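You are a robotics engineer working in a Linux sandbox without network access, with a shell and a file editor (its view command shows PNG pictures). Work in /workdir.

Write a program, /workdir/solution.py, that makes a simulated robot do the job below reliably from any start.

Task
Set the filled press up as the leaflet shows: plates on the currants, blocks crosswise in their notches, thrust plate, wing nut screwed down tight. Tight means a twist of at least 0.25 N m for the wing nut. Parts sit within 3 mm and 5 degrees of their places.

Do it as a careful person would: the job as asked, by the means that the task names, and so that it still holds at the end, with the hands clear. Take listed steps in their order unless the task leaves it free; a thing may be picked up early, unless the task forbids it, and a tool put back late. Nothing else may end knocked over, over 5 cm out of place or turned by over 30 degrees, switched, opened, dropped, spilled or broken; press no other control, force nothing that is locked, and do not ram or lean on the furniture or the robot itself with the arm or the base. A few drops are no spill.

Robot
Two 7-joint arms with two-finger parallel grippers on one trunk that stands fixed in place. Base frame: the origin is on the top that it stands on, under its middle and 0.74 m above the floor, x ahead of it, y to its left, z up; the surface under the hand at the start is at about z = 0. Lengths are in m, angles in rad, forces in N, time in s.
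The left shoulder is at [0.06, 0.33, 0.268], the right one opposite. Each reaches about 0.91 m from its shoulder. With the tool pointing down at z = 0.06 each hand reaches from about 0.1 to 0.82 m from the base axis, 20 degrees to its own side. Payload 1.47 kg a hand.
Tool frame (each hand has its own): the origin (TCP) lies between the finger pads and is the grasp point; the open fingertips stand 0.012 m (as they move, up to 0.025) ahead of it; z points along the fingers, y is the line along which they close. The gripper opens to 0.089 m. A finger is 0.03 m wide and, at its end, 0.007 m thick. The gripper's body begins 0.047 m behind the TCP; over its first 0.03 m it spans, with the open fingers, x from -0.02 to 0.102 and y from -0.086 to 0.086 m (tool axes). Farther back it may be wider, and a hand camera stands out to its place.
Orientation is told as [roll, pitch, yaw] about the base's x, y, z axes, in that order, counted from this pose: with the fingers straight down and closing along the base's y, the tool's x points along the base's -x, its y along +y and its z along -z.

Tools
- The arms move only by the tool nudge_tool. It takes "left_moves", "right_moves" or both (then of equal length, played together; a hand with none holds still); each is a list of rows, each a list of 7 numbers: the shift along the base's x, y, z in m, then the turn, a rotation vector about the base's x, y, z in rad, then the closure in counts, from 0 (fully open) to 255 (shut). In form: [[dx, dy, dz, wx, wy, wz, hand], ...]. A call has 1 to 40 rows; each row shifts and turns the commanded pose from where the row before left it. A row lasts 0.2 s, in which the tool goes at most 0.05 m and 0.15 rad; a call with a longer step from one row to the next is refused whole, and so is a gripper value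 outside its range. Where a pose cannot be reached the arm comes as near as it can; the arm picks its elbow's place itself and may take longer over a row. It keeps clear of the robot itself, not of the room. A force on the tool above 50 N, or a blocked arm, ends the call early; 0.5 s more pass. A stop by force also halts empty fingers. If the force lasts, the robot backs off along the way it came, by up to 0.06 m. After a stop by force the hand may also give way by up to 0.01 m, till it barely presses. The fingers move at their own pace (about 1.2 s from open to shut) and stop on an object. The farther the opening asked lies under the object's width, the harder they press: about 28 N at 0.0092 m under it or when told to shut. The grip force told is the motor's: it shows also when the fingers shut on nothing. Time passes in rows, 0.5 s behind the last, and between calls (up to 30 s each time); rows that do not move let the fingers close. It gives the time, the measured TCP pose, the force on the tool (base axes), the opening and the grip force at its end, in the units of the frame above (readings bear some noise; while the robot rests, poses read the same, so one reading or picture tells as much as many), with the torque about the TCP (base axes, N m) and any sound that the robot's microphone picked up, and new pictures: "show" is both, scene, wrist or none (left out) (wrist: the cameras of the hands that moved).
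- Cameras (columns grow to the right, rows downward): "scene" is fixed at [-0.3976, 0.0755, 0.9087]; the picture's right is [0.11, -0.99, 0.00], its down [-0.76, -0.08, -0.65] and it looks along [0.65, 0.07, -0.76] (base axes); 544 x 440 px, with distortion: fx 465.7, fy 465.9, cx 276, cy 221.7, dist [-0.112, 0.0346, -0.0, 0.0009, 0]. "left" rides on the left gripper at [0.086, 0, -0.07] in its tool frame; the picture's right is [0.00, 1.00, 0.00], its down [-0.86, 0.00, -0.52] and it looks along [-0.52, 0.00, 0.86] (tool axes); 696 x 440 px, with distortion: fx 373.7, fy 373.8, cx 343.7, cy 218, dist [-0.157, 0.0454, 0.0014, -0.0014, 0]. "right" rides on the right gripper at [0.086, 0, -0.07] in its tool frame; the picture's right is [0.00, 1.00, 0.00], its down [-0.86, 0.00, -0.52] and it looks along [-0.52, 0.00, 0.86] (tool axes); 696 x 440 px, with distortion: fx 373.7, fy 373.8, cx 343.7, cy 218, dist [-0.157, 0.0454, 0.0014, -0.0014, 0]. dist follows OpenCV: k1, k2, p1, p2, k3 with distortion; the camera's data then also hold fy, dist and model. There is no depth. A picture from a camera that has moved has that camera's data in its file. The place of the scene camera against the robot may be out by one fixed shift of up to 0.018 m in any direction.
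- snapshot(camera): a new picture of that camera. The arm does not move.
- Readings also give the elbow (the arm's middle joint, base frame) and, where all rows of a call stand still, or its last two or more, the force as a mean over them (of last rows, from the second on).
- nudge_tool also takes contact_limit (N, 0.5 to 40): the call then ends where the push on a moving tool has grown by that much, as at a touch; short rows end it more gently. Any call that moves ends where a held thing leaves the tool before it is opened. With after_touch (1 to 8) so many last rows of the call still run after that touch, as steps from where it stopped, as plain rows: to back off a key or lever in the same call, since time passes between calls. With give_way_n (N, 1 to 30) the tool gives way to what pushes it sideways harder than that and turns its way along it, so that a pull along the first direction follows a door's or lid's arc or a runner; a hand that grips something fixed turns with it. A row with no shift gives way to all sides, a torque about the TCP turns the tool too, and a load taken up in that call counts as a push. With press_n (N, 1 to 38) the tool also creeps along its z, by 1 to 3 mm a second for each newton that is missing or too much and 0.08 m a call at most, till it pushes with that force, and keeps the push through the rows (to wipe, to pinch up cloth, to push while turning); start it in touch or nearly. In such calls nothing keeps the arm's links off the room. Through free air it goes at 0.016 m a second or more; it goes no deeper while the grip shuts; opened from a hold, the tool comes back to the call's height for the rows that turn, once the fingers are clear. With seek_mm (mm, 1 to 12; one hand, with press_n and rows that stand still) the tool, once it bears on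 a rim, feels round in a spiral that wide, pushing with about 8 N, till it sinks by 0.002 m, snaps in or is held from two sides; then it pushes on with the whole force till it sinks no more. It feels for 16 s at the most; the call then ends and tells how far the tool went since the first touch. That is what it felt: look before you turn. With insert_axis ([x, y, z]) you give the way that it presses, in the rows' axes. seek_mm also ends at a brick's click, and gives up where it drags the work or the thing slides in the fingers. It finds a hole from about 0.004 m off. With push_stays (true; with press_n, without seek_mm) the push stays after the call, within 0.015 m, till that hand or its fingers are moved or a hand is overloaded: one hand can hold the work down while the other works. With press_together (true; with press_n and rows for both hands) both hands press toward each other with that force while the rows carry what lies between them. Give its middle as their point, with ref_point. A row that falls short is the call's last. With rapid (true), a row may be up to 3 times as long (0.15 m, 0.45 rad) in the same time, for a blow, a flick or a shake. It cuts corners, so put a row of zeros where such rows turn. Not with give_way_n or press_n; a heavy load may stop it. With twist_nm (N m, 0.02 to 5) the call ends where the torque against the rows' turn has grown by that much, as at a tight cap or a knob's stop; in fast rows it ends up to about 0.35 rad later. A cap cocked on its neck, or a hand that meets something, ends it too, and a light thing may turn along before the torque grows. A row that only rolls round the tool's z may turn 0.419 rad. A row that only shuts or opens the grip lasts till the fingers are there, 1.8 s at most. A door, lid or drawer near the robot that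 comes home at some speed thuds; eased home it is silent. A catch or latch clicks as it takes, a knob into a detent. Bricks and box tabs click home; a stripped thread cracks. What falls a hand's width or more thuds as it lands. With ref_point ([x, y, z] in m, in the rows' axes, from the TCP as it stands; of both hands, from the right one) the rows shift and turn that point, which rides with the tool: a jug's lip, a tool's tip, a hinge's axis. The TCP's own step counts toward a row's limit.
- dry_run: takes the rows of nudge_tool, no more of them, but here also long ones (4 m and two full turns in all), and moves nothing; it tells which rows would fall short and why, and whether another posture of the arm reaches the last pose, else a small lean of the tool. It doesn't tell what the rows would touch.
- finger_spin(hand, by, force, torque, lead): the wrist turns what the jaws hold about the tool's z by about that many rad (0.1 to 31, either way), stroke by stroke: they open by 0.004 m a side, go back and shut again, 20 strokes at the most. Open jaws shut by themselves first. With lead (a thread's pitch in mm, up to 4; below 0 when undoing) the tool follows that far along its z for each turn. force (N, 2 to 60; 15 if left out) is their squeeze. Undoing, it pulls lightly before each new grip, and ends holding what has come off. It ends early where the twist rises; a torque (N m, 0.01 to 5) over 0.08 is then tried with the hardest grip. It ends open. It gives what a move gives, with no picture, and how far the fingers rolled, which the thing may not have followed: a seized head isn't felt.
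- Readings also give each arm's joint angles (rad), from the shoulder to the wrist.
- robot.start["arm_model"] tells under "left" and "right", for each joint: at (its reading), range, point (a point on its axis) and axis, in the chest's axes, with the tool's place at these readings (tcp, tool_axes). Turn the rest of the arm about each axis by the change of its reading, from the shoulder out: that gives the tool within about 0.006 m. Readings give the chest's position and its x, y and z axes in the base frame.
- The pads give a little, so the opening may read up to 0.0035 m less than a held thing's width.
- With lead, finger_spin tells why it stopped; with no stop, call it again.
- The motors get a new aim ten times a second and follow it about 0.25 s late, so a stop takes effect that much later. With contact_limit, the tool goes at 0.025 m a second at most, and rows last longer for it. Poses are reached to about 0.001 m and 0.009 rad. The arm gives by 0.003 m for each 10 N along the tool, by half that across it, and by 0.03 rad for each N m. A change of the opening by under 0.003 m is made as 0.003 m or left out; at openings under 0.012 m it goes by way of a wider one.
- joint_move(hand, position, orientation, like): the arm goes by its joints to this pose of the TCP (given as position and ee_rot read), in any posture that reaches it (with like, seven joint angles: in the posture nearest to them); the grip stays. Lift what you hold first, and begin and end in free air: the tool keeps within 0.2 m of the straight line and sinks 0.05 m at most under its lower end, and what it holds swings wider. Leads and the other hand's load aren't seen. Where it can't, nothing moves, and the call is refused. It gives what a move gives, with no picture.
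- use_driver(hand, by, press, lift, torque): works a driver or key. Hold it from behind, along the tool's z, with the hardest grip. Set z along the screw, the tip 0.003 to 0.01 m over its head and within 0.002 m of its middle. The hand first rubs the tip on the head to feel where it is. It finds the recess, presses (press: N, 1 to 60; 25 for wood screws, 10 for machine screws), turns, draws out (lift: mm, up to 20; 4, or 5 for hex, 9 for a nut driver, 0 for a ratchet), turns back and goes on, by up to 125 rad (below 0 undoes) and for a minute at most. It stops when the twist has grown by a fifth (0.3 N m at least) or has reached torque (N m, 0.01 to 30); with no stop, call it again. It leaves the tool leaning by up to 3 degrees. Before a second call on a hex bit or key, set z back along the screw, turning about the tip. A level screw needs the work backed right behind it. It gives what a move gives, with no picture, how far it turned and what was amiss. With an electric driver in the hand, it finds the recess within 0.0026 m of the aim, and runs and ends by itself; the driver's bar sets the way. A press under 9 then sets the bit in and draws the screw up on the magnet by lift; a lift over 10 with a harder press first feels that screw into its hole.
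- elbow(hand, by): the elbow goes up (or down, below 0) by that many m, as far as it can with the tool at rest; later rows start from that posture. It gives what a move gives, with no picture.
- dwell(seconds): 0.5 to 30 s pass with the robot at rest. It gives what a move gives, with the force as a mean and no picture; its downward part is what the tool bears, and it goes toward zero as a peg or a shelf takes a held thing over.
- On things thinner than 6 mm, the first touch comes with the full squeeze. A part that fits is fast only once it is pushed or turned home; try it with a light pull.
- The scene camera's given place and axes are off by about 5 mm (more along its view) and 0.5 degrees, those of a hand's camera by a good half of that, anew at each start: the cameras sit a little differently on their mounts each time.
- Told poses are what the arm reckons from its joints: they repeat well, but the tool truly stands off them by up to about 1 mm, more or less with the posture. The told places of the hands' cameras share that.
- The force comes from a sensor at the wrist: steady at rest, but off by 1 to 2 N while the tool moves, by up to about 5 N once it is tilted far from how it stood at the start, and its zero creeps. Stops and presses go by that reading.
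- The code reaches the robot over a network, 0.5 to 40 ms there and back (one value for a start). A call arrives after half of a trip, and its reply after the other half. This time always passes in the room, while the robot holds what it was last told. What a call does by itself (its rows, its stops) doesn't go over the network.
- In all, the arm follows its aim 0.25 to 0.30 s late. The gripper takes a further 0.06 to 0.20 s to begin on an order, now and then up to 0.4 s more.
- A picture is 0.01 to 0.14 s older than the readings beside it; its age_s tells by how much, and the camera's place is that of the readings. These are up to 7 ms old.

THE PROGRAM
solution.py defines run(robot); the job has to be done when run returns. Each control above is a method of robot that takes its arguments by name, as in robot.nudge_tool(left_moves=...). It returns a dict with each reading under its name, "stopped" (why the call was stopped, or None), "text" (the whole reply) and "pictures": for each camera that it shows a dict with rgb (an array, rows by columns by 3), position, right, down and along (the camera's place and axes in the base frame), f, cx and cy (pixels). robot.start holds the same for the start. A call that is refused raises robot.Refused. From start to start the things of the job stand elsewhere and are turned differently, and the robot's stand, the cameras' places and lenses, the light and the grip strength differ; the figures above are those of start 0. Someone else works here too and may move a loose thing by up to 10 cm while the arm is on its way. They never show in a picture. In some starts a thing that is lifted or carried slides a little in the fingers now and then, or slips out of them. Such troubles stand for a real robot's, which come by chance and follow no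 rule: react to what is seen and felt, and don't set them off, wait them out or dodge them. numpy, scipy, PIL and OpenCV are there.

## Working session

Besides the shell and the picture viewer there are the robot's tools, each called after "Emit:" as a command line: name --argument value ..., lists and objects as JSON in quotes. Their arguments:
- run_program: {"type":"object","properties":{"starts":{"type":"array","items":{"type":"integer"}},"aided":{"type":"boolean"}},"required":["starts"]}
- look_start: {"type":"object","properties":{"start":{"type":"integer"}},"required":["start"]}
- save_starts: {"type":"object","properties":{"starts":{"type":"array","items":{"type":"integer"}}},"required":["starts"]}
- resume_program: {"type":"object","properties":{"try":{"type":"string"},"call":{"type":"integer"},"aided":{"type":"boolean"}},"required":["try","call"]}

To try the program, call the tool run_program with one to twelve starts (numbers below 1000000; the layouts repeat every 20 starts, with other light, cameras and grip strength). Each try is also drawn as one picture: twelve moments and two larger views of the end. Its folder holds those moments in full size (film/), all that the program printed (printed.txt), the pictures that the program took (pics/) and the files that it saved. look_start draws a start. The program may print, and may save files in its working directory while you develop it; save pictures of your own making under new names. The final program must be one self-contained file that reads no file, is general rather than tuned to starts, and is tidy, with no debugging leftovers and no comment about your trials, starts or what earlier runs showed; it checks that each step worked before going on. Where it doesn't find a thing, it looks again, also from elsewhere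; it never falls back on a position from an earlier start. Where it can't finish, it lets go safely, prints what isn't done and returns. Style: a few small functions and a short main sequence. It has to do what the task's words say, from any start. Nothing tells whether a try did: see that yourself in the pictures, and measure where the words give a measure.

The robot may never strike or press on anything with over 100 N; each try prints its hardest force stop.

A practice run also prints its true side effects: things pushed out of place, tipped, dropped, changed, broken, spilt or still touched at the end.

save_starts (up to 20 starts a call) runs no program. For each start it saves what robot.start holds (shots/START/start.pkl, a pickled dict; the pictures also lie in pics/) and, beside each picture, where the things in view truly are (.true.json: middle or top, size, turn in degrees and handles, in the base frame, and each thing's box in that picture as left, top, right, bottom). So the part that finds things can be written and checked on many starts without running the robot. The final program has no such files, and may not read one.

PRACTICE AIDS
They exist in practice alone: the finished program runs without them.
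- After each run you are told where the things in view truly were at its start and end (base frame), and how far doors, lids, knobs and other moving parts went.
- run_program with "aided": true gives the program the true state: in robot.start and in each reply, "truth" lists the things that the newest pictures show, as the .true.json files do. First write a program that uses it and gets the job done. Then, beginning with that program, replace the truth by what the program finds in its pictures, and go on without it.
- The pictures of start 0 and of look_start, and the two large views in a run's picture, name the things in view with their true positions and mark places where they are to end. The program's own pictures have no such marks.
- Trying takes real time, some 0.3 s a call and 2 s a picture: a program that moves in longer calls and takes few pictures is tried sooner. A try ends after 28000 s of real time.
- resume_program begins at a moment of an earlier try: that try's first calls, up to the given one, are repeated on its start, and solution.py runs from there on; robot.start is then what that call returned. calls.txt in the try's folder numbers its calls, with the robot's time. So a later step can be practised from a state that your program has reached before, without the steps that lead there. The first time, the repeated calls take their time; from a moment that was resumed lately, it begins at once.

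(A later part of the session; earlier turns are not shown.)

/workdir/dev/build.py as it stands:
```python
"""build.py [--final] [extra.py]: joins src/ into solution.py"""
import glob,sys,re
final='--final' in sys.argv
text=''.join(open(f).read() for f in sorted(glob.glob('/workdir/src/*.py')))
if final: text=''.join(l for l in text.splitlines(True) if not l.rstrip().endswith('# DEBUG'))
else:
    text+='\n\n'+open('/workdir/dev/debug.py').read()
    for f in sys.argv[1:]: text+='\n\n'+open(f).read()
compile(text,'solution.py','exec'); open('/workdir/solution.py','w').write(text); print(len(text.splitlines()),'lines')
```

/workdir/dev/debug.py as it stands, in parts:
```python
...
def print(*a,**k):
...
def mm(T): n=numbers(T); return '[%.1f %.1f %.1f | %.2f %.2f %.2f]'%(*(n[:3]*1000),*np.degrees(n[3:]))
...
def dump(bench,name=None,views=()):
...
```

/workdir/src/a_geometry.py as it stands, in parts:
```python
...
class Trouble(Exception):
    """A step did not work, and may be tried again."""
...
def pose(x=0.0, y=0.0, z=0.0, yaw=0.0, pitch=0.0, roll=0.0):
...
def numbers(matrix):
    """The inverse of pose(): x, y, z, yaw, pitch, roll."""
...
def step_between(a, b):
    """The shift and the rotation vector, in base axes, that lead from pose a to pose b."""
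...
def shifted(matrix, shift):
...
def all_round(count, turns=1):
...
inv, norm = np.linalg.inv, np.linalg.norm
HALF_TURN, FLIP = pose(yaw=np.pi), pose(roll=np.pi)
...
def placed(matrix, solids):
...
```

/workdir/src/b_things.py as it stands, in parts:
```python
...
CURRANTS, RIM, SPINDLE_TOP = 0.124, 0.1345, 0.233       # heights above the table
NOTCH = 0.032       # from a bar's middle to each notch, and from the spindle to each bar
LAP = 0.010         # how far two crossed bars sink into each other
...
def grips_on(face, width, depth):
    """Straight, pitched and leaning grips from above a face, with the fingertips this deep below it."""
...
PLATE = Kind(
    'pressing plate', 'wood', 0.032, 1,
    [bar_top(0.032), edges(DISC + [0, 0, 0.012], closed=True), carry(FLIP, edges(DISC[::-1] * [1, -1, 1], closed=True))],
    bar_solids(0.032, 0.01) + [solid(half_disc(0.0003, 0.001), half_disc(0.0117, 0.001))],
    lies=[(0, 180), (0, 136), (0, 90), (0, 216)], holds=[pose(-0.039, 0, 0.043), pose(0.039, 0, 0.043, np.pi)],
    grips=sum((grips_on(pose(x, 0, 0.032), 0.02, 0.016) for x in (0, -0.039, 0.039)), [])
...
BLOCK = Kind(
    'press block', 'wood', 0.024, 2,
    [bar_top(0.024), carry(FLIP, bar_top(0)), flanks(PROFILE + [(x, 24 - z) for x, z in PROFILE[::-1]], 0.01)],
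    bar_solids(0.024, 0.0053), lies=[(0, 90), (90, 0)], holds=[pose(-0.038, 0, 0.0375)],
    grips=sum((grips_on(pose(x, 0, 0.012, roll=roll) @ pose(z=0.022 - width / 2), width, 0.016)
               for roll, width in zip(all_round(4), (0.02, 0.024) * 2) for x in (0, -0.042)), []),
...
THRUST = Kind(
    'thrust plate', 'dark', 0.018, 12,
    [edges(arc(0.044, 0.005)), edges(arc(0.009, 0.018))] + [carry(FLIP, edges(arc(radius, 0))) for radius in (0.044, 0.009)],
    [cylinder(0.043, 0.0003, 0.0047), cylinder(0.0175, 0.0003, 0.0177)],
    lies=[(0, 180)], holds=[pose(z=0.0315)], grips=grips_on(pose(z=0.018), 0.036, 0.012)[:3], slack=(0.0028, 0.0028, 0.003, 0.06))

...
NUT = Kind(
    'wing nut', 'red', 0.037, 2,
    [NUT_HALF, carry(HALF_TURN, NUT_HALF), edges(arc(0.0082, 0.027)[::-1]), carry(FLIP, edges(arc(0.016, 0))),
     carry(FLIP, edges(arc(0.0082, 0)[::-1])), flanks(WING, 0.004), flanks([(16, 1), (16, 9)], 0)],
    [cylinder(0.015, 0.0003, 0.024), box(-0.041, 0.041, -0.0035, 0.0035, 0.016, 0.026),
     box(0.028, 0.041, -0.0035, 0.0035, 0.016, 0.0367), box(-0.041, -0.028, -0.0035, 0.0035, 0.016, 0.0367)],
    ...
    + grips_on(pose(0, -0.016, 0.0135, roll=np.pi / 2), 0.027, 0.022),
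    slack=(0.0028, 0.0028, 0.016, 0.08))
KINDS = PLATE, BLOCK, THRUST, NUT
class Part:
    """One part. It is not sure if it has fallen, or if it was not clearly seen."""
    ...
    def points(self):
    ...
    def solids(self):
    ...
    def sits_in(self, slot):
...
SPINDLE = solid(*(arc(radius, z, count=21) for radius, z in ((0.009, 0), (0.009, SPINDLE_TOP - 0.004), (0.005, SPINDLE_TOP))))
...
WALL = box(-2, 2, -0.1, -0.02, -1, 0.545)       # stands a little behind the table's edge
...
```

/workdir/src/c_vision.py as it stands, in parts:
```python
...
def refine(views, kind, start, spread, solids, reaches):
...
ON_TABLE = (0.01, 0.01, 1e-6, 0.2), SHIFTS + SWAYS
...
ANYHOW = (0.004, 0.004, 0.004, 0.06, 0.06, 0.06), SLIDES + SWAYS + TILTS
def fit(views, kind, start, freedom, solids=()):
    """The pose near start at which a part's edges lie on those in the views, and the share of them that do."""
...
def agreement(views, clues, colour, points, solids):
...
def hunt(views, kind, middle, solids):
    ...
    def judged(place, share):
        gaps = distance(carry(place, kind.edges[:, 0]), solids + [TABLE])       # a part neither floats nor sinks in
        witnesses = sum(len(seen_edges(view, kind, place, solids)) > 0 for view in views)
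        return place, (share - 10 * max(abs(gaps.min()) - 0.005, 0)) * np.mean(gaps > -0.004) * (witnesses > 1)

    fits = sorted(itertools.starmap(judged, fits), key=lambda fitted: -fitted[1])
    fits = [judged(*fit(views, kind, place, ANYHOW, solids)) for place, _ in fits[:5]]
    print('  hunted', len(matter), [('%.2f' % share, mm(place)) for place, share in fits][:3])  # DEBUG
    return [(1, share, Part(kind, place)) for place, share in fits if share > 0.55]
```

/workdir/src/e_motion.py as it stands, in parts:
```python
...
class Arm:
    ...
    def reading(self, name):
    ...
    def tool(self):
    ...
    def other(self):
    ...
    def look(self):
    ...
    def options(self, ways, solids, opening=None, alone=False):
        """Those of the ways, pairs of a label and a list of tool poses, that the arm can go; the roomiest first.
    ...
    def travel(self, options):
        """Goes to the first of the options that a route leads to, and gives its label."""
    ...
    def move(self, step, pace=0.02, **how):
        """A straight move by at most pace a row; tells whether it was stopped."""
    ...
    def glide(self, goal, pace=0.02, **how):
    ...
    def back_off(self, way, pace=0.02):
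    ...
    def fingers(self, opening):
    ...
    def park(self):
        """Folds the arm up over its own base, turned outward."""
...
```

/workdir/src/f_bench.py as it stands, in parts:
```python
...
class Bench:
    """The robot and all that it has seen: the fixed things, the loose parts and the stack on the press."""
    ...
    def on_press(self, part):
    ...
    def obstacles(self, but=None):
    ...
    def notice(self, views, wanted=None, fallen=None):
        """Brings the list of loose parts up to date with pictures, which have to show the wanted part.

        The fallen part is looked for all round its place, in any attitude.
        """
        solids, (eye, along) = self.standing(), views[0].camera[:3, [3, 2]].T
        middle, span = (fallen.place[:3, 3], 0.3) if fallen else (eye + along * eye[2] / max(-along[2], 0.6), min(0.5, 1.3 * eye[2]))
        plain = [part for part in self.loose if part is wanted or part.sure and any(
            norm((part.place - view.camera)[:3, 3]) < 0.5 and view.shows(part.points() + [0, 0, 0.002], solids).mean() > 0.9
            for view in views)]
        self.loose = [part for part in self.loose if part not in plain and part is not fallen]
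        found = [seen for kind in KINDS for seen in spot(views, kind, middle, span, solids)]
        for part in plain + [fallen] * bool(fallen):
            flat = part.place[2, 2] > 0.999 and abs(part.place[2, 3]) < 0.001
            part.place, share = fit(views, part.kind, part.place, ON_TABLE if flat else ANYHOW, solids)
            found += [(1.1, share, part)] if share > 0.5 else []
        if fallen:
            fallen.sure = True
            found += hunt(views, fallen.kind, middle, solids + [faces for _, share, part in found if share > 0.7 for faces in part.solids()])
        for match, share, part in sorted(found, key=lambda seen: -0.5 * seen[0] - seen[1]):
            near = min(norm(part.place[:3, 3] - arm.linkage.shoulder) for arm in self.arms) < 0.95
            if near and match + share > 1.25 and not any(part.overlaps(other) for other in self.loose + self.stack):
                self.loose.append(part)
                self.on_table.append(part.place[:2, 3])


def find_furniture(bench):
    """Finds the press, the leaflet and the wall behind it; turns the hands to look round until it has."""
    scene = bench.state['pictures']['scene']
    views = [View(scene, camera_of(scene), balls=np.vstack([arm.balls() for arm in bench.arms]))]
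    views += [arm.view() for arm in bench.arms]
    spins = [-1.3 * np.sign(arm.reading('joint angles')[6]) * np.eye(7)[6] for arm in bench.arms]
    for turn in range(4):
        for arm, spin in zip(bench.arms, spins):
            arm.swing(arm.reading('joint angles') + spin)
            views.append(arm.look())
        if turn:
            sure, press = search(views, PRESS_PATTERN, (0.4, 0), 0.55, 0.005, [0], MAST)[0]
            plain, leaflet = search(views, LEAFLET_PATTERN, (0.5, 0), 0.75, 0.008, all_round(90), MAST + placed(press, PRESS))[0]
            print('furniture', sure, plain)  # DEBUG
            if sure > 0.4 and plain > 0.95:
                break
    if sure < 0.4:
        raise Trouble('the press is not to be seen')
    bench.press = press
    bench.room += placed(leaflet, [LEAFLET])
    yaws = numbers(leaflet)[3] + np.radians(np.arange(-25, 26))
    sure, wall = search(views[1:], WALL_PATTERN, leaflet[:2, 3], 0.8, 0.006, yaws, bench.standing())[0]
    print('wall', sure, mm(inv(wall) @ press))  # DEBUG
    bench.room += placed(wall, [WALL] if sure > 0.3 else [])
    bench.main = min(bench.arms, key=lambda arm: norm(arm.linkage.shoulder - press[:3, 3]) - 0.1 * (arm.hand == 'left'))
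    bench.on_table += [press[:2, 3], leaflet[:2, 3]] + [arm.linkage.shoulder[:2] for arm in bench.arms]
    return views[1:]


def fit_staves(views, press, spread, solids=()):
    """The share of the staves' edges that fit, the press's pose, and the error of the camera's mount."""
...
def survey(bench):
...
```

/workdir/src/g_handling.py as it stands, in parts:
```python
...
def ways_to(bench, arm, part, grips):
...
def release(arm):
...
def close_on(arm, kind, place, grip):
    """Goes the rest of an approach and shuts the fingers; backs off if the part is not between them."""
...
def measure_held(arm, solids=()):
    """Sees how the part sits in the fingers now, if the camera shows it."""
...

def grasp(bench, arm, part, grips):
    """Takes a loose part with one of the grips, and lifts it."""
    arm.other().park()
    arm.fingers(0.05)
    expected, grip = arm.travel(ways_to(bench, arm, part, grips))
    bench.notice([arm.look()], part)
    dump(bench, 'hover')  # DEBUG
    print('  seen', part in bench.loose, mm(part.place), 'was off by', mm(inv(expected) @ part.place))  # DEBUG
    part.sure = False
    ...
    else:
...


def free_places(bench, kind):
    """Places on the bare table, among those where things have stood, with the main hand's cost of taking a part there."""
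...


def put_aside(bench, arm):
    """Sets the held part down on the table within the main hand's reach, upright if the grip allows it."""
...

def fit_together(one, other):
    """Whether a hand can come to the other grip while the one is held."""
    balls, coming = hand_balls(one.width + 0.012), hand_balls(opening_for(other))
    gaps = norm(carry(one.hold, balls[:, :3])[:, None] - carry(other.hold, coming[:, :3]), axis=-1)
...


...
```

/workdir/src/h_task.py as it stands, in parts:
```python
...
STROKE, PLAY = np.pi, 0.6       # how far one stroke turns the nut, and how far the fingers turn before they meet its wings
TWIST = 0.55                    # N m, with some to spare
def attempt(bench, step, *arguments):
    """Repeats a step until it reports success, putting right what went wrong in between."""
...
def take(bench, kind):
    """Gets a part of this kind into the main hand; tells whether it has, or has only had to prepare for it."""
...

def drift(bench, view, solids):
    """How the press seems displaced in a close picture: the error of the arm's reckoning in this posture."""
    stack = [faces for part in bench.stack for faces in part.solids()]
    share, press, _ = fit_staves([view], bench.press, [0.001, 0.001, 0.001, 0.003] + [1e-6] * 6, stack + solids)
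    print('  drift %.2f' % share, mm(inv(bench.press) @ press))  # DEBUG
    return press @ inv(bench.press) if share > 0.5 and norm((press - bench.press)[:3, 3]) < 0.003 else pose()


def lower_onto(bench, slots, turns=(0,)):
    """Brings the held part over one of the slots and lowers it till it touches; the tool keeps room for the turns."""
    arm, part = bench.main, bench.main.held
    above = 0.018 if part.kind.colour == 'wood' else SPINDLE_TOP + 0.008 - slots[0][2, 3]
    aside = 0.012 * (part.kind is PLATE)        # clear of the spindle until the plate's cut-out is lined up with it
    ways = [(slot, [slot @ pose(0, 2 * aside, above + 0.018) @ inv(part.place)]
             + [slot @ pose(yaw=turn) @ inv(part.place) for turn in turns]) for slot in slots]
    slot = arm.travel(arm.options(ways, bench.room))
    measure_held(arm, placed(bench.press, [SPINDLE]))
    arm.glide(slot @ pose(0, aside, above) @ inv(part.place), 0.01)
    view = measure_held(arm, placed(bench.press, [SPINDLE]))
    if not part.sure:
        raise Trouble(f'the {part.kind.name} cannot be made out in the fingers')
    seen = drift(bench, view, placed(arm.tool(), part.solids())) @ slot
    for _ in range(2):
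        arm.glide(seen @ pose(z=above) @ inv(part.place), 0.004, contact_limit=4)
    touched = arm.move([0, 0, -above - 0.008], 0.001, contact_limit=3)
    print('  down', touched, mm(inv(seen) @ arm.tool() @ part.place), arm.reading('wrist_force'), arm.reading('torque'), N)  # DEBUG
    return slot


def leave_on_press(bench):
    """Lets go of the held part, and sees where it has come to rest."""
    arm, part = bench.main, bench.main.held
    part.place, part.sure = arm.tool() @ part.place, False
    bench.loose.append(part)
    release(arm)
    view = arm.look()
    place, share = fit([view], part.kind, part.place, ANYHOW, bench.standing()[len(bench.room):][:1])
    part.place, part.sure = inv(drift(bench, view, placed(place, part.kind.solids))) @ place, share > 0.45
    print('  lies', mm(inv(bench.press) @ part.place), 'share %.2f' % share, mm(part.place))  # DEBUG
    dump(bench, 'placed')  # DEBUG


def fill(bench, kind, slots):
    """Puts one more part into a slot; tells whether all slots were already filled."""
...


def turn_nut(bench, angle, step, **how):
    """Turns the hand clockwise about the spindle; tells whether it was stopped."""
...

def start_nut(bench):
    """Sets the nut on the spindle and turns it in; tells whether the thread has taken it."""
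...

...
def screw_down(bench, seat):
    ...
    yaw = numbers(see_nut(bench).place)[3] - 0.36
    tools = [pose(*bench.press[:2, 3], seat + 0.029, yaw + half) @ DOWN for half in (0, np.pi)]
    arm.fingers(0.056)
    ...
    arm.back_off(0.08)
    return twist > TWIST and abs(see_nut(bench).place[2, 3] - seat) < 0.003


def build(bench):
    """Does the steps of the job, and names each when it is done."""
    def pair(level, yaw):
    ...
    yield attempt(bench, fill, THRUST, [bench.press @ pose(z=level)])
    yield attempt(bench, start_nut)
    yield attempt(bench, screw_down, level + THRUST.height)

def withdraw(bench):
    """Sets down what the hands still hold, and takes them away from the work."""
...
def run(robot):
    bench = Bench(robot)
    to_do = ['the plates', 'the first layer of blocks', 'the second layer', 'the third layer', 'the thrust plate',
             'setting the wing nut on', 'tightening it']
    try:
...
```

```bash
cd /workdir && cp -r src /tmp/src_021 && python3 - <<'E'
def edit(p,*pairs):
    s=open(p).read()
    for a,b in pairs:
        if isinstance(a,tuple): a=s[s.index(a[0]):s.index(a[1],s.index(a[0]))]
        assert s.count(a)==1,(p,a,s.count(a)); s=s.replace(a,b)
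    compile(s,p,'exec'); open(p,'w').write(s)
edit('src/f_bench.py',
 (("            part.place, share = fit(views, part.kind, part.place, ON_TABLE if flat","        if fallen:\n"),
'''            place, share = fit(views, part.kind, part.place, ON_TABLE if flat else ANYHOW, solids)
            if share > 0.5:
                part.place = place
                found.append((1.1, share, part))
            elif part not in (wanted, fallen) and agreement(views, colour_clues, part.kind.colour, part.points(), solids).mean() > 0.3:
                found.append((0.8, 0.5, part))
'''),
 ("""    if sure < 0.4:
        raise Trouble('the press is not to be seen')
""","""    if sure < 0.4 or plain < 0.8:
        raise Trouble('the press and its leaflet are not to be seen')
"""),
 ("[WALL] if sure > 0.3 else []","[WALL] if sure > 0.4 else []"))
edit('src/g_handling.py',
 (("def grasp(bench, arm, part, grips):","def free_places"),
'''def drift(bench, view, solids):
    """How the press seems displaced in a close picture: the error of the arm's reckoning in this posture."""
    stack = [faces for part in bench.stack for faces in part.solids()]
    share, press, _ = fit_staves([view], bench.press, [0.001, 0.001, 0.001, 0.003] + [1e-6] * 6, stack + solids)
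    print('  drift %.2f' % share, mm(inv(bench.press) @ press))  # DEBUG
    return press @ inv(bench.press) if share > 0.5 and norm((press - bench.press)[:3, 3]) < 0.003 else pose()


def let_go(bench, arm):
    """Lets go of the held part, and sees where it has come to rest."""
    part = arm.held
    part.place, part.sure = arm.tool() @ part.place, False
    bench.loose.append(part)
    release(arm)
    view = arm.look()
    place, share = fit([view], part.kind, part.place, ANYHOW, placed(bench.press, [SPINDLE]))
    part.place, part.sure = inv(drift(bench, view, placed(place, part.kind.solids))) @ place, share > 0.5
    print('  lies', mm(inv(bench.press) @ part.place), 'share %.2f' % share, mm(part.place))  # DEBUG
    dump(bench, 'placed')  # DEBUG


def look_again(bench, arm, part):
    """The part as the hand above it sees it now; raises Trouble if it is not where it was thought to be."""
    expected, count = Part(part.kind, part.place, sure=False), len(bench.loose)
    bench.notice([arm.look()], part)
    dump(bench, 'hover')  # DEBUG
    for seen, turn in itertools.product(bench.loose, part.kind.turns):
        if seen.kind is part.kind and norm(step_between(expected.place, seen.place @ turn) * [10, 10, 10, 1, 1, 1]) < 0.3:
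            seen.place = seen.place @ turn
            print('  seen', mm(seen.place), 'was off by', mm(inv(expected.place) @ seen.place))  # DEBUG
            return seen
    if len(bench.loose) < count:
        bench.loose.append(expected)
    raise Trouble(f'the {part.kind.name} is no longer where it was')


def grasp(bench, arm, part, grips):
    """Takes a loose part with one of the grips, and lifts it."""
    arm.other().park()
    arm.fingers(0.05)
    grip = arm.travel(ways_to(bench, arm, part, grips))[1]
    part = look_again(bench, arm, part)
    if not ways_to(bench, arm, part, [grip]):
        raise Trouble(f'the {part.kind.name} needs another grip')
    part.sure = False
    close_on(arm, part.kind, part.place, grip)
    bench.loose.remove(part)
    if not bench.on_press(part):
        arm.back_off(0.035, 0.01)
    elif arm.move([0, 0, SPINDLE_TOP + 0.02 - part.points()[:, 2].min()], 0.005, contact_limit=10):
        let_go(bench, arm)
        raise Trouble(f'the {part.kind.name} is caught on the press')
    measure_held(arm)


'''),
 (("    part.place, part.sure = arm.tool() @ part.place, False\n    bench.loose.append(part)\n    release(arm)\n    part.place, share = fit([arm.look()]","\n\ndef fit_together"),"    let_go(bench, arm)\n"))
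edit('src/h_task.py',
 (("def drift(bench","def lower_onto"),""),
 (("def leave_on_press","def fill"),""),
 ("        leave_on_press(bench)\n    return not empty","        let_go(bench, bench.main)\n    return not empty"),
 (("def start_nut","    tools = [pose(*bench.press[:2, 3], seat"),
'''def start_nut(bench, slot):
    """Sets the held nut on the spindle, turns it in, and tries with a light pull that the thread has taken it."""
    arm = bench.main
    lower_onto(bench, [slot @ pose(yaw=yaw) for yaw in all_round(24)], np.linspace(0, -STROKE - PLAY, 4))
    axis = ((arm.tool() @ arm.held.place) - arm.tool())[:3, 3] * [1, 1, 0]
    jammed = turn_nut(bench, STROKE, 0.135, press_n=4, ref_point=axis.tolist(), twist_nm=0.15)
    print('  turned in', jammed, mm(inv(bench.press) @ arm.tool() @ arm.held.place), arm.reading('torque'), N)  # DEBUG
    if jammed:
        turn_nut(bench, -STROKE, 0.135, ref_point=axis.tolist())
    before = arm.tool()
    caught = arm.move([0, 0, 0.006], 0.0005, contact_limit=7) or arm.tool()[2, 3] < before[2, 3] + 0.002
    print('  caught', caught, mm(inv(bench.press) @ arm.tool() @ arm.held.place), arm.reading('wrist_force'), N)  # DEBUG
    if not caught and not arm.move([0, 0, 0.03], 0.002, contact_limit=5):
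        raise Trouble('the thread did not take the wing nut')
    arm.glide(before, 0.002)
    let_go(bench, arm)


def see_nut(bench, nut):
    """Finds the nut on the spindle, however far it has been turned."""
    view, spindle = bench.main.look(), placed(bench.press, [SPINDLE])
    starts = [bench.press @ pose(z=z, yaw=yaw) for yaw in all_round(20, 2) for z in SPINDLE_TOP - np.array([0.006, 0.016])]
    start = max((refine([view], NUT, start, ANYHOW[0], spindle, (9, 5, 3, 2)) for start in starts), key=lambda fitted: fitted[1])[0]
    nut.place, share = fit([view], NUT, start, ANYHOW, spindle)
    print('  nut', mm(inv(bench.press) @ nut.place), '%.2f' % share, N)  # DEBUG
    dump(bench, 'nut')  # DEBUG
    nut.sure = share > 0.5 and nut.sits_in(starts[0])
    if not nut.sure:
        raise Trouble('the wing nut is not to be seen on the spindle')
    return numbers(nut.place)


def screw_down(bench, nut, seat):
    """Drives the nut's wings round with the open fingers, stroke by stroke, until it is tight on its seat."""
    arm, over = bench.main, [0, 0, 0.05]
    yaw = see_nut(bench, nut)[3] - 0.36
'''),
 ("    return twist > TWIST and abs(see_nut(bench).place[2, 3] - seat) < 0.003\n",
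'''    return abs(see_nut(bench, nut)[2] - seat) < 0.003 and twist > TWIST


def fasten(bench, seat):
    """Starts the nut on the spindle or, once it is there, screws it down; tells whether it is tight."""
    slot = bench.press @ pose(z=SPINDLE_TOP - 0.004)
    for part in bench.loose:
        if part.kind is NUT and part.sits_in(slot):
            return screw_down(bench, part, seat)
    if take(bench, NUT):
        start_nut(bench, slot)
    return False
'''),
 ("    yield attempt(bench, start_nut)\n    yield attempt(bench, screw_down, level","    yield attempt(bench, fasten, level"),
 ("Does the steps of the job, and names each when it is done.","Does the steps of the job in their order, and yields after each."),
 ("""'the third layer', 'the thrust plate',
             'setting the wing nut on', 'tightening it']""","'the third layer', 'the thrust plate', 'the wing nut']"))
edit('src/b_things.py',("slack=(0.0028, 0.0028, 0.016, 0.08)","slack=(0.005, 0.005, 0.02, 0.12)"),
 ("grips=grips_on(pose(z=0.018), 0.036, 0.012)[:3], slack=","grips=grips_on(pose(z=0.018), 0.036, 0.012)[:3] + grips_on(FLIP, 0.087, 0.016)[2:3],\n    slack="))
E
cat > dev/edit.py <<'E'
def edit(p,*pairs):
    p='/workdir/src/'+p; s=open(p).read()
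    for a,b in pairs:
        if isinstance(a,tuple): a=s[s.index(a[0]):s.index(a[1],s.index(a[0]))]
        assert s.count(a)==1,(p,a,s.count(a)); s=s.replace(a,b)
    compile(s,p,'exec'); open(p,'w').write(s)
E
cat /tmp/o1.txt | wc -l; cat /tmp/t.py
```

```text
4
exec(open('/workdir/dev/fake.py').read()); blind()
import builtins
for i in map(int,sys.argv[1:]):
    t=time.time(); r,b=world(i); builtins.print('== layout',i,b.main.hand,len(b.loose),mm(b.press))
    try:
        b.main.other().park(); list(build(b)); withdraw(b)
    except (Trouble,Impasse,SystemExit) as e: builtins.print('FAIL',e)
    builtins.print('   calls',r.n,'time %.0f'%(time.time()-t),'routes',np.percentile(ROUTES,[50,90,100],axis=0).T.round(1).tolist(),ROUTES.clear() or '',flush=True)
```

```bash
cd /workdir && cat > dev/inject.py <<'E'
import random,zlib
LIMIT=[620]; PENDING=[]
def let_fall(bench,lo,hi,z,roll=0):
    arm=bench.main; a=random.uniform(0,6.28); r=random.uniform(lo,hi); builtins.print(N[0],'DROP',arm.held.kind.name,round(r,2),z,roll)
    if roll: spots=[p for p,c in sorted(free_places(bench,arm.held.kind),key=lambda t:t[1])[:12]]; ways=[(None,[shifted(p,[0,0,z+up])@pose(yaw=y,pitch=roll)@inv(arm.held.place)]) for p in spots for y in all_round(6) for up in (0,0.03,0.06)]
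    else: ways=[(None,[bench.press@pose(r*np.cos(a+d),r*np.sin(a+d),z+up,yaw)@inv(arm.held.place)]) for yaw in [random.uniform(0,6.28) for _ in range(6)] for d in (0,1,2) for up in (0,0.02)]
    arm.travel(arm.options(ways,bench.obstacles()))
    held,arm.held=arm.held,None; arm.fingers(min(0.089,arm.held_width+0.02)); arm.back_off(0.04); arm.held=held; arm.fingers(0)
_lower=lower_onto
def lower_onto(bench,*a):
    if PENDING: let_fall(bench,*PENDING.pop())
    return _lower(bench,*a)
def regain(bench,kind):
    if not take(bench,kind): return False
    if PENDING: let_fall(bench,*PENDING.pop())
    builtins.print(N[0],'REGAINED',kind.name); put_aside(bench,bench.main); return True
def run(robot):
    seed=zlib.crc32(np.array(robot.start['pictures']['scene']['rgb']).tobytes()); random.seed(seed)
    bench=Bench(robot); survey(bench)
    pair=lambda level,yaw:[bench.press @ pose(z=level, yaw=yaw + half) @ pose(y=NOTCH) for half in (0, np.pi)]
    P=pair(CURRANTS,0); level=CURRANTS+0.032
    jobs=[((0.13,0.17,0.17),(fill,PLATE,P[:1])),((0.03,0.08,0.16),(fill,PLATE,P)),((0.1,0.16,0.24),(regain,NUT)),((0,0,0.08,1.9),(regain,THRUST)),
          (None,(fill,BLOCK,pair(level-LAP,np.pi/2)[:1])),((0.03,0.06,level+0.03),(fill,BLOCK,pair(level-LAP,np.pi/2)))]
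    if seed%2: jobs=jobs[2:4]+jobs[:2]+jobs[4:]
    try:
        for drop,job in jobs:
            PENDING[:]=[drop] if drop else []; n=N[0]
            try: attempt(bench,*job); builtins.print(N[0],'ok',job[1].name)
            except Impasse as e:
                builtins.print(N[0],'FAILED',job[1].name,e)
                if N[0]>LIMIT[0] or job[0] is fill: break
                bench.loose=[p for p in bench.loose if p.kind is not job[1] or p.sure]
    finally: LIMIT[0]+=20; withdraw(bench)
E
python3 dev/build.py dev/inject.py; cat dev/fake.py | head -60; sleep 400; cat /tmp/o1.txt | wc -l
```

```text
1483 lines
exec(open('/workdir/dev/load.py').read())
class Fake:
    class Refused(Exception): pass
    def __init__(s,i): s.start=start(i); s.s=dict(s.start); s.s['stopped']=None; s.s['text']=''; s.n=0; s.L={h:Linkage(s.start,h) for h in ('left','right')}; s.b=None; s.floor=None
    def joint_move(s,hand,position,orientation,like):
        s.s=dict(s.s); s.s['stopped']=None; s.s[hand+'_position']=position; s.s[hand+'_ee_rot']=orientation; s.s[hand+'_joint angles']=like; s.n+=1; return s.s
    def nudge_tool(s,left_moves=None,right_moves=None,**k):
        h='left' if left_moves else 'right'; s.s=dict(s.s); s.s['stopped']=None; T=pose(*s.s[h+'_position'],*s.s[h+'_ee_rot'][::-1])@DOWN
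        rows=left_moves or right_moves; q=[s.s[h+'_joint angles']]; arm=s.b.arms[h=='right']; tot=np.sum(rows,0)
        if k.get('contact_limit')==3:
            floor=s.floor if s.floor and rows[0][2]>-0.0015 else None
            z=(T@arm.held.place)[2,3]-floor if floor else carry(T,arm.held.points())[:,2].min()
            if z<-tot[2]: rows=[[0,0,-z,0,0,0,rows[0][6]]]; s.s['stopped']='changed by as much'
        if k.get('contact_limit')==7: s.s['stopped']='changed by as much'
        if k.get('twist_nm')==0.25: s.s['stopped']='changed by as much'; s.s[h+'_torque']=[0,0,1]
        for j,r in enumerate(rows):
            T[:3,3]+=r[:3]; T[:3,:3]=Rotation.from_rotvec(r[3:6]).as_matrix()@T[:3,:3]
            if j%4==3 or j==len(rows)-1: q,ok=s.L[h].solve([T],q)
        if not ok[0]: print('  !! nudge short',h,mm(T@DOWN),q[0])
        n=numbers(T@DOWN); s.s[h+'_position']=n[:3]; s.s[h+'_ee_rot']=n[3:][::-1]; s.s[h+'_joint angles']=q[0]; s.s[h+'_grip_width']=0.089*(1-r[6]/255) if r[6]<255 else arm.held_width; s.n+=1
        return s.s
import os
def world(i):
    P,L=pickle.load(open(f'/workdir/dev/world{i}.pkl','rb'))
    r=Fake(i); b=Bench(r); r.b=b; b.press=P; b.room+=placed(L,[LEAFLET])+placed(P@pose(0,0.43,0,np.pi),[WALL])
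    K={k.name:k for k in KINDS}
    b.loose=[Part(K[t['name']],pose(*t['centre'][:2],0,np.radians(t['yaw']))@pose(0,-0.003*(t['name']=='pressing plate'))) for t in truth(i) if t['name'] in K]
    b.on_table=[P[:2,3],L[:2,3]]+[a.linkage.shoulder[:2] for a in b.arms]+[p.place[:2,3] for p in b.loose]
    b.main=min(b.arms, key=lambda arm: norm(arm.linkage.shoulder - P[:3, 3]) - 0.1 * (arm.hand == 'left'))
    for a in b.arms:
        q=a.reading('joint angles'); q[6]-=2.6*np.sign(q[6]); a.swing(q)
    return r,b
def blind():
    """vision replaced by perfect knowledge"""
    g=globals()
    g['fit']=lambda views,kind,start,freedom,solids=():(start,1.0)
    g['drift']=lambda *a:pose()
    g['see_nut']=lambda b:(setattr(b.stack[-1],'place',pose(*b.press[:2,3],0.216,numbers(b.stack[-1].place)[3])),b.stack[-1])[1]
    Bench.notice=lambda *a,**k:None
    Arm.look=lambda s:None
    def ex(b,p): p.sure=True
    g['examine']=ex
    def la(b,k): raise SystemExit('  missing in truth: '+k.name)
    g['look_around']=la
    _lo=lower_onto
    def lo(b,slots,*a): b.robot.floor=slots[0][2,3]; return _lo(b,slots,*a)
    g['lower_onto']=lo
    _tr=Arm.travel
    def tr(s,o):
        try: return _tr(s,o)
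        except Trouble: import traceback; _print('     no way:',len(o),[f.name for f in traceback.extract_stack()[-4:-1]],mm(s.tool()@DOWN),s.reading('joint angles'),o[0].posture if o else ''); raise
    Arm.travel=tr
    _ro=Arm.route; g['ROUTES']=[]
    def ro(s,goal): t=time.time(); w=_ro(s,goal); ROUTES.append((time.time()-t,len(w))); return w
    Arm.route=ro
    _bn=bring_near
    def bn(b,parts):
        try: return _bn(b,parts)
        except Trouble as e:
            if 'neither' in str(e): raise SystemExit('neither '+mm(parts[0].place))
21
```

```bash
cd /workdir && python3 - <<'E'
p='dev/fake.py'; s=open(p).read()
import re
s=re.sub(r"    g\['see_nut'\]=.*\n","    g['see_nut']=lambda b,nut:(setattr(nut,'place',pose(*b.press[:2,3],0.216,numbers(nut.place)[3])),numbers(nut.place))[1]\n",s); open(p,'w').write(s)
E
for i in $(seq 56); do [ -s /tmp/o3.txt ] && [ /tmp/o3.txt -nt /tmp/o1.txt ] && break; sleep 10; done; awk '$0 ~ /thrust|wing|pressin/ || / - err +[0-9]{1,3} /' /tmp/o3.txt; grep "9_0197\|10_0212" /tmp/o3.txt
```

```text
0_0087_drop          press b - err 185 judged 0.44 joint 0.49 each 0.50 col 0.97 gap  -7.3 z 145 up -0.09
12_0118_drop         press b - err  35 judged 0.59 joint 0.59 each 0.60 col 0.68 gap  -0.9 z 25 up 1.00
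1_0045_drop          pressin T err   1 judged 0.67 joint 0.67 each 0.71 col 1.00 gap  -0.4 z 134 up 0.99
1_0045_drop          pressin - err  19 judged 0.39 joint 0.66 each 0.69 col 1.00 gap -15.9 z 146 up -0.99
1_0066_drop          pressin T err   2 judged 0.80 joint 0.80 each 0.80 col 1.00 gap   0.2 z 30 up -0.72
1_0066_drop          pressin T err   2 judged 0.71 joint 0.72 each 0.74 col 0.98 gap  -0.5 z 135 up 0.99
3_0065_drop          pressin T err   2 judged 0.97 joint 0.97 each 0.97 col 1.00 gap   0.2 z 33 up -0.99
3_0065_drop          pressin T err   4 judged 0.78 joint 0.79 each 0.81 col 0.99 gap  -5.2 z 29 up -1.00
10_0190_drop         thrust  - err 1000 judged 0.78 joint 0.77 each 0.77 col 0.78 gap   1.3 z 19 up -1.00
10_0190_drop         thrust  - err 1000 judged 0.58 joint 0.56 each 0.55 col 0.84 gap   3.6 z 14 up 0.97
12_0160_drop         thrust  - err 1000 judged 0.87 joint 0.87 each 0.87 col 0.43 gap   0.4 z 18 up -1.00
12_0160_drop         thrust  - err 1000 judged 0.71 joint 0.78 each 0.78 col 0.42 gap  13.2 z 13 up 1.00
5_0243_drop          thrust  T err   2 judged 0.89 joint 0.89 each 0.89 col 0.58 gap   1.6 z 20 up -1.00
5_0243_drop          thrust  - err  15 judged 0.70 joint 0.70 each 0.68 col 0.67 gap   4.8 z 14 up 0.98
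9_0177_drop          thrust  T err   2 judged 0.87 joint 0.66 each 0.68 col 0.80 gap  -2.1 z 1 up 1.00
9_0177_drop          thrust  T err   5 judged 0.59 joint 0.86 each 0.88 col 0.97 gap  -6.8 z -4 up 1.00
0_0118_drop          wing nu - err 417 judged 0.28 joint 0.74 each 0.75 col 0.41 gap -25.0 z 62 up -0.46
0_0118_drop          wing nu - err 387 judged 0.24 joint 0.61 each 0.66 col 0.45 gap -17.1 z 70 up -0.31
10_0168_drop         wing nu T err   2 judged 0.76 joint 0.74 each 0.81 col 0.81 gap  -2.0 z 14 up 0.11
10_0168_drop         wing nu - err  16 judged 0.50 joint 0.50 each 0.52 col 0.71 gap   3.0 z 24 up 0.19
12_0140_drop         wing nu T err   2 judged 0.75 joint 0.74 each 0.74 col 0.82 gap   0.6 z 18 up -0.04
16_0425_examine      wing nu - err 190 judged 0.45 joint 0.43 each 0.38 col 0.26 gap  -4.6 z 83 up 0.12
16_0425_examine      wing nu - err 356 judged 0.35 joint 0.51 each 0.51 col 0.33 gap -11.5 z 88 up -0.31
16_0425_examine      wing nu - err 185 judged 0.20 joint 0.49 each 0.50 col 0.27 gap -23.3 z 67 up -0.34
16_0455_examine      wing nu T err   1 judged 0.85 joint 0.80 each 0.81 col 0.60 gap  -1.0 z -1 up 1.00
16_0455_examine      wing nu - err  74 judged 0.56 joint 0.54 each 0.58 col 0.71 gap  11.7 z 62 up 0.33
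16_0514_examine      wing nu T err   2 judged 0.96 joint 0.94 each 0.96 col 0.62 gap  -1.7 z -2 up 1.00
17_0327_examine      wing nu T err   1 judged 0.77 joint 0.76 each 0.81 col 0.85 gap  -0.9 z 225 up 1.00
17_0346_examine      wing nu T err   0 judged 0.71 joint 0.66 each 0.68 col 0.88 gap  -1.2 z 226 up 1.00
17_0346_examine      wing nu - err 216 judged 0.24 joint 0.69 each 0.69 col 0.80 gap -27.2 z 52 up -0.41
17_0355_examine      wing nu T err   0 judged 0.74 joint 0.74 each 0.78 col 0.89 gap  -1.2 z 226 up 1.00
17_0374_examine      wing nu T err   0 judged 0.75 joint 0.75 each 0.77 col 0.83 gap  -1.1 z 226 up 1.00
17_0402_examine      wing nu T err   0 judged 0.78 joint 0.78 each 0.81 col 0.84 gap  -1.2 z 226 up 1.00
17_0430_examine      wing nu T err   1 judged 0.77 joint 0.74 each 0.76 col 0.85 gap  -1.4 z 225 up 1.00
17_0451_examine      wing nu T err   1 judged 0.81 joint 0.78 each 0.84 col 0.84 gap  -1.0 z 225 up 1.00
17_0498_examine      wing nu T err   0 judged 0.70 joint 0.70 each 0.77 col 0.87 gap  -1.0 z 226 up 1.00
17_0498_examine      wing nu - err 229 judged 0.39 joint 0.43 each 0.40 col 0.44 gap   8.6 z 85 up -0.02
17_0517_examine      wing nu T err   0 judged 0.77 joint 0.74 each 0.77 col 0.83 gap  -1.1 z 226 up 1.00
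1_0090_drop          wing nu T err   2 judged 0.81 joint 0.80 each 0.82 col 0.79 gap   0.8 z 18 up -0.06
1_0090_drop          wing nu - err 250 judged 0.45 joint 0.44 each 0.42 col 0.50 gap  -2.7 z 145 up -0.03
3_0086_drop          wing nu - err 1000 judged 0.50 joint 0.47 each 0.50 col 0.76 gap  -4.1 z 136 up 0.09
3_0086_drop          wing nu - err 1000 judged 0.49 joint 0.47 each 0.48 col 0.74 gap   0.2 z 155 up -0.71
3_0086_drop          wing nu - err 1000 judged 0.47 joint 0.46 each 0.47 col 0.65 gap  -1.9 z 124 up 0.99
3_0086_drop          wing nu - err 1000 judged 0.47 joint 0.49 each 0.46 col 0.76 gap  -7.2 z 133 up 0.14
3_0086_drop          wing nu - err 1000 judged 0.44 joint 0.46 each 0.47 col 0.74 gap   6.2 z 149 up -0.11
3_0086_drop          wing nu - err 1000 judged 0.44 joint 0.43 each 0.45 col 0.71 gap   0.1 z 134 up 0.78
3_0086_drop          wing nu - err 1000 judged 0.43 joint 0.43 each 0.43 col 0.71 gap  -5.7 z 152 up -0.76
3_0086_drop          wing nu - err 1000 judged 0.42 joint 0.43 each 0.45 col 0.71 gap  -6.6 z 154 up -0.77
5_0211_drop          wing nu T err   5 judged 0.87 joint 0.78 each 0.80 col 0.73 gap   2.4 z 21 up -0.08
5_0211_drop          wing nu T err   2 judged 0.85 joint 0.79 each 0.82 col 0.72 gap  -1.7 z 18 up -0.09
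5_0211_drop          wing nu - err   9 judged 0.79 joint 0.78 each 0.76 col 0.67 gap   7.1 z 25 up -0.07
6_0193_drop          wing nu - err 217 judged 0.29 joint 0.67 each 0.68 col 0.50 gap -19.8 z 69 up -0.22
6_0193_drop          wing nu - err 215 judged 0.25 joint 0.53 each 0.53 col 0.63 gap -16.3 z 73 up 0.01
7_0140_drop          wing nu T err   2 judged 0.78 joint 0.79 each 0.75 col 0.86 gap   1.5 z 18 up -0.02
9_0157_drop          wing nu - err 510 judged 0.49 joint 0.47 each 0.47 col 0.21 gap  -4.7 z 41 up -0.14
9_0157_drop          wing nu - err 510 judged 0.29 joint 0.50 each 0.51 col 0.43 gap -15.5 z 81 up -0.35
10_0212_drop         press b - err 1000 judged 0.84 joint 0.72 each 0.77 col 0.96 gap  -0.5 z 0 up 1.00
10_0212_drop         press b - err 1000 judged 0.52 joint 0.79 each 0.77 col 0.99 gap -12.0 z 5 up 1.00
10_0212_drop         press b - err 1000 judged 0.46 joint 0.50 each 0.51 col 0.96 gap  -6.8 z 167 up -0.04
9_0197_drop          press b - err 1000 judged 0.70 joint 0.94 each 0.96 col 0.89 gap -20.7 z 11 up -0.00
9_0197_drop          press b - err 1000 judged 0.69 joint 0.95 each 0.96 col 0.89 gap -20.7 z 11 up 0.00
9_0197_drop          press b - err 1000 judged 0.66 joint 0.66 each 0.79 col 0.93 gap   0.9 z 1 up 1.00
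```

```bash
cd /workdir && sed -i 's/for place, share in fits if share > 0.55\]/for place, share in fits if share > 0.6]/' src/c_vision.py && export OMP_NUM_THREADS=1 && (python3 /tmp/t.py 0 1 2 > /tmp/o1.txt 2>&1 & python3 /tmp/t.py 16 17 18 > /tmp/o2.txt 2>&1; wait); grep -h "==\|calls\|FAIL\|Error\|Trying\|!!" /tmp/o1.txt /tmp/o2.txt | cut -c1-160; python3 dev/build.py dev/inject.py
```

```text
== layout 0 left 10 [350.0 220.0 0.0 | -135.00 0.00 0.00]
   calls 225 time 15 routes [[0.2, 0.6, 0.8], [3.0, 3.0, 4.0]] 
== layout 1 left 10 [410.0 220.0 0.0 | -135.00 0.00 0.00]
   calls 203 time 11 routes [[0.2, 0.5, 1.0], [3.0, 3.0, 4.0]] 
== layout 2 left 10 [415.0 220.0 0.0 | -135.00 0.00 0.00]
   calls 180 time 10 routes [[0.2, 0.6, 1.2], [3.0, 3.0, 4.0]] 
== layout 16 left 10 [350.0 220.0 0.0 | -135.00 0.00 0.00]
   calls 231 time 15 routes [[0.2, 0.5, 0.8], [3.0, 3.0, 4.0]] 
== layout 17 left 10 [450.0 -35.0 0.0 | 180.00 0.00 0.00]
   calls 245 time 16 routes [[0.2, 0.4, 1.1], [3.0, 3.0, 5.0]] 
== layout 18 left 10 [450.0 -45.0 0.0 | 180.00 0.00 0.00]
   calls 225 time 15 routes [[0.1, 0.3, 0.7], [3.0, 3.0, 4.0]] 
1483 lines
```

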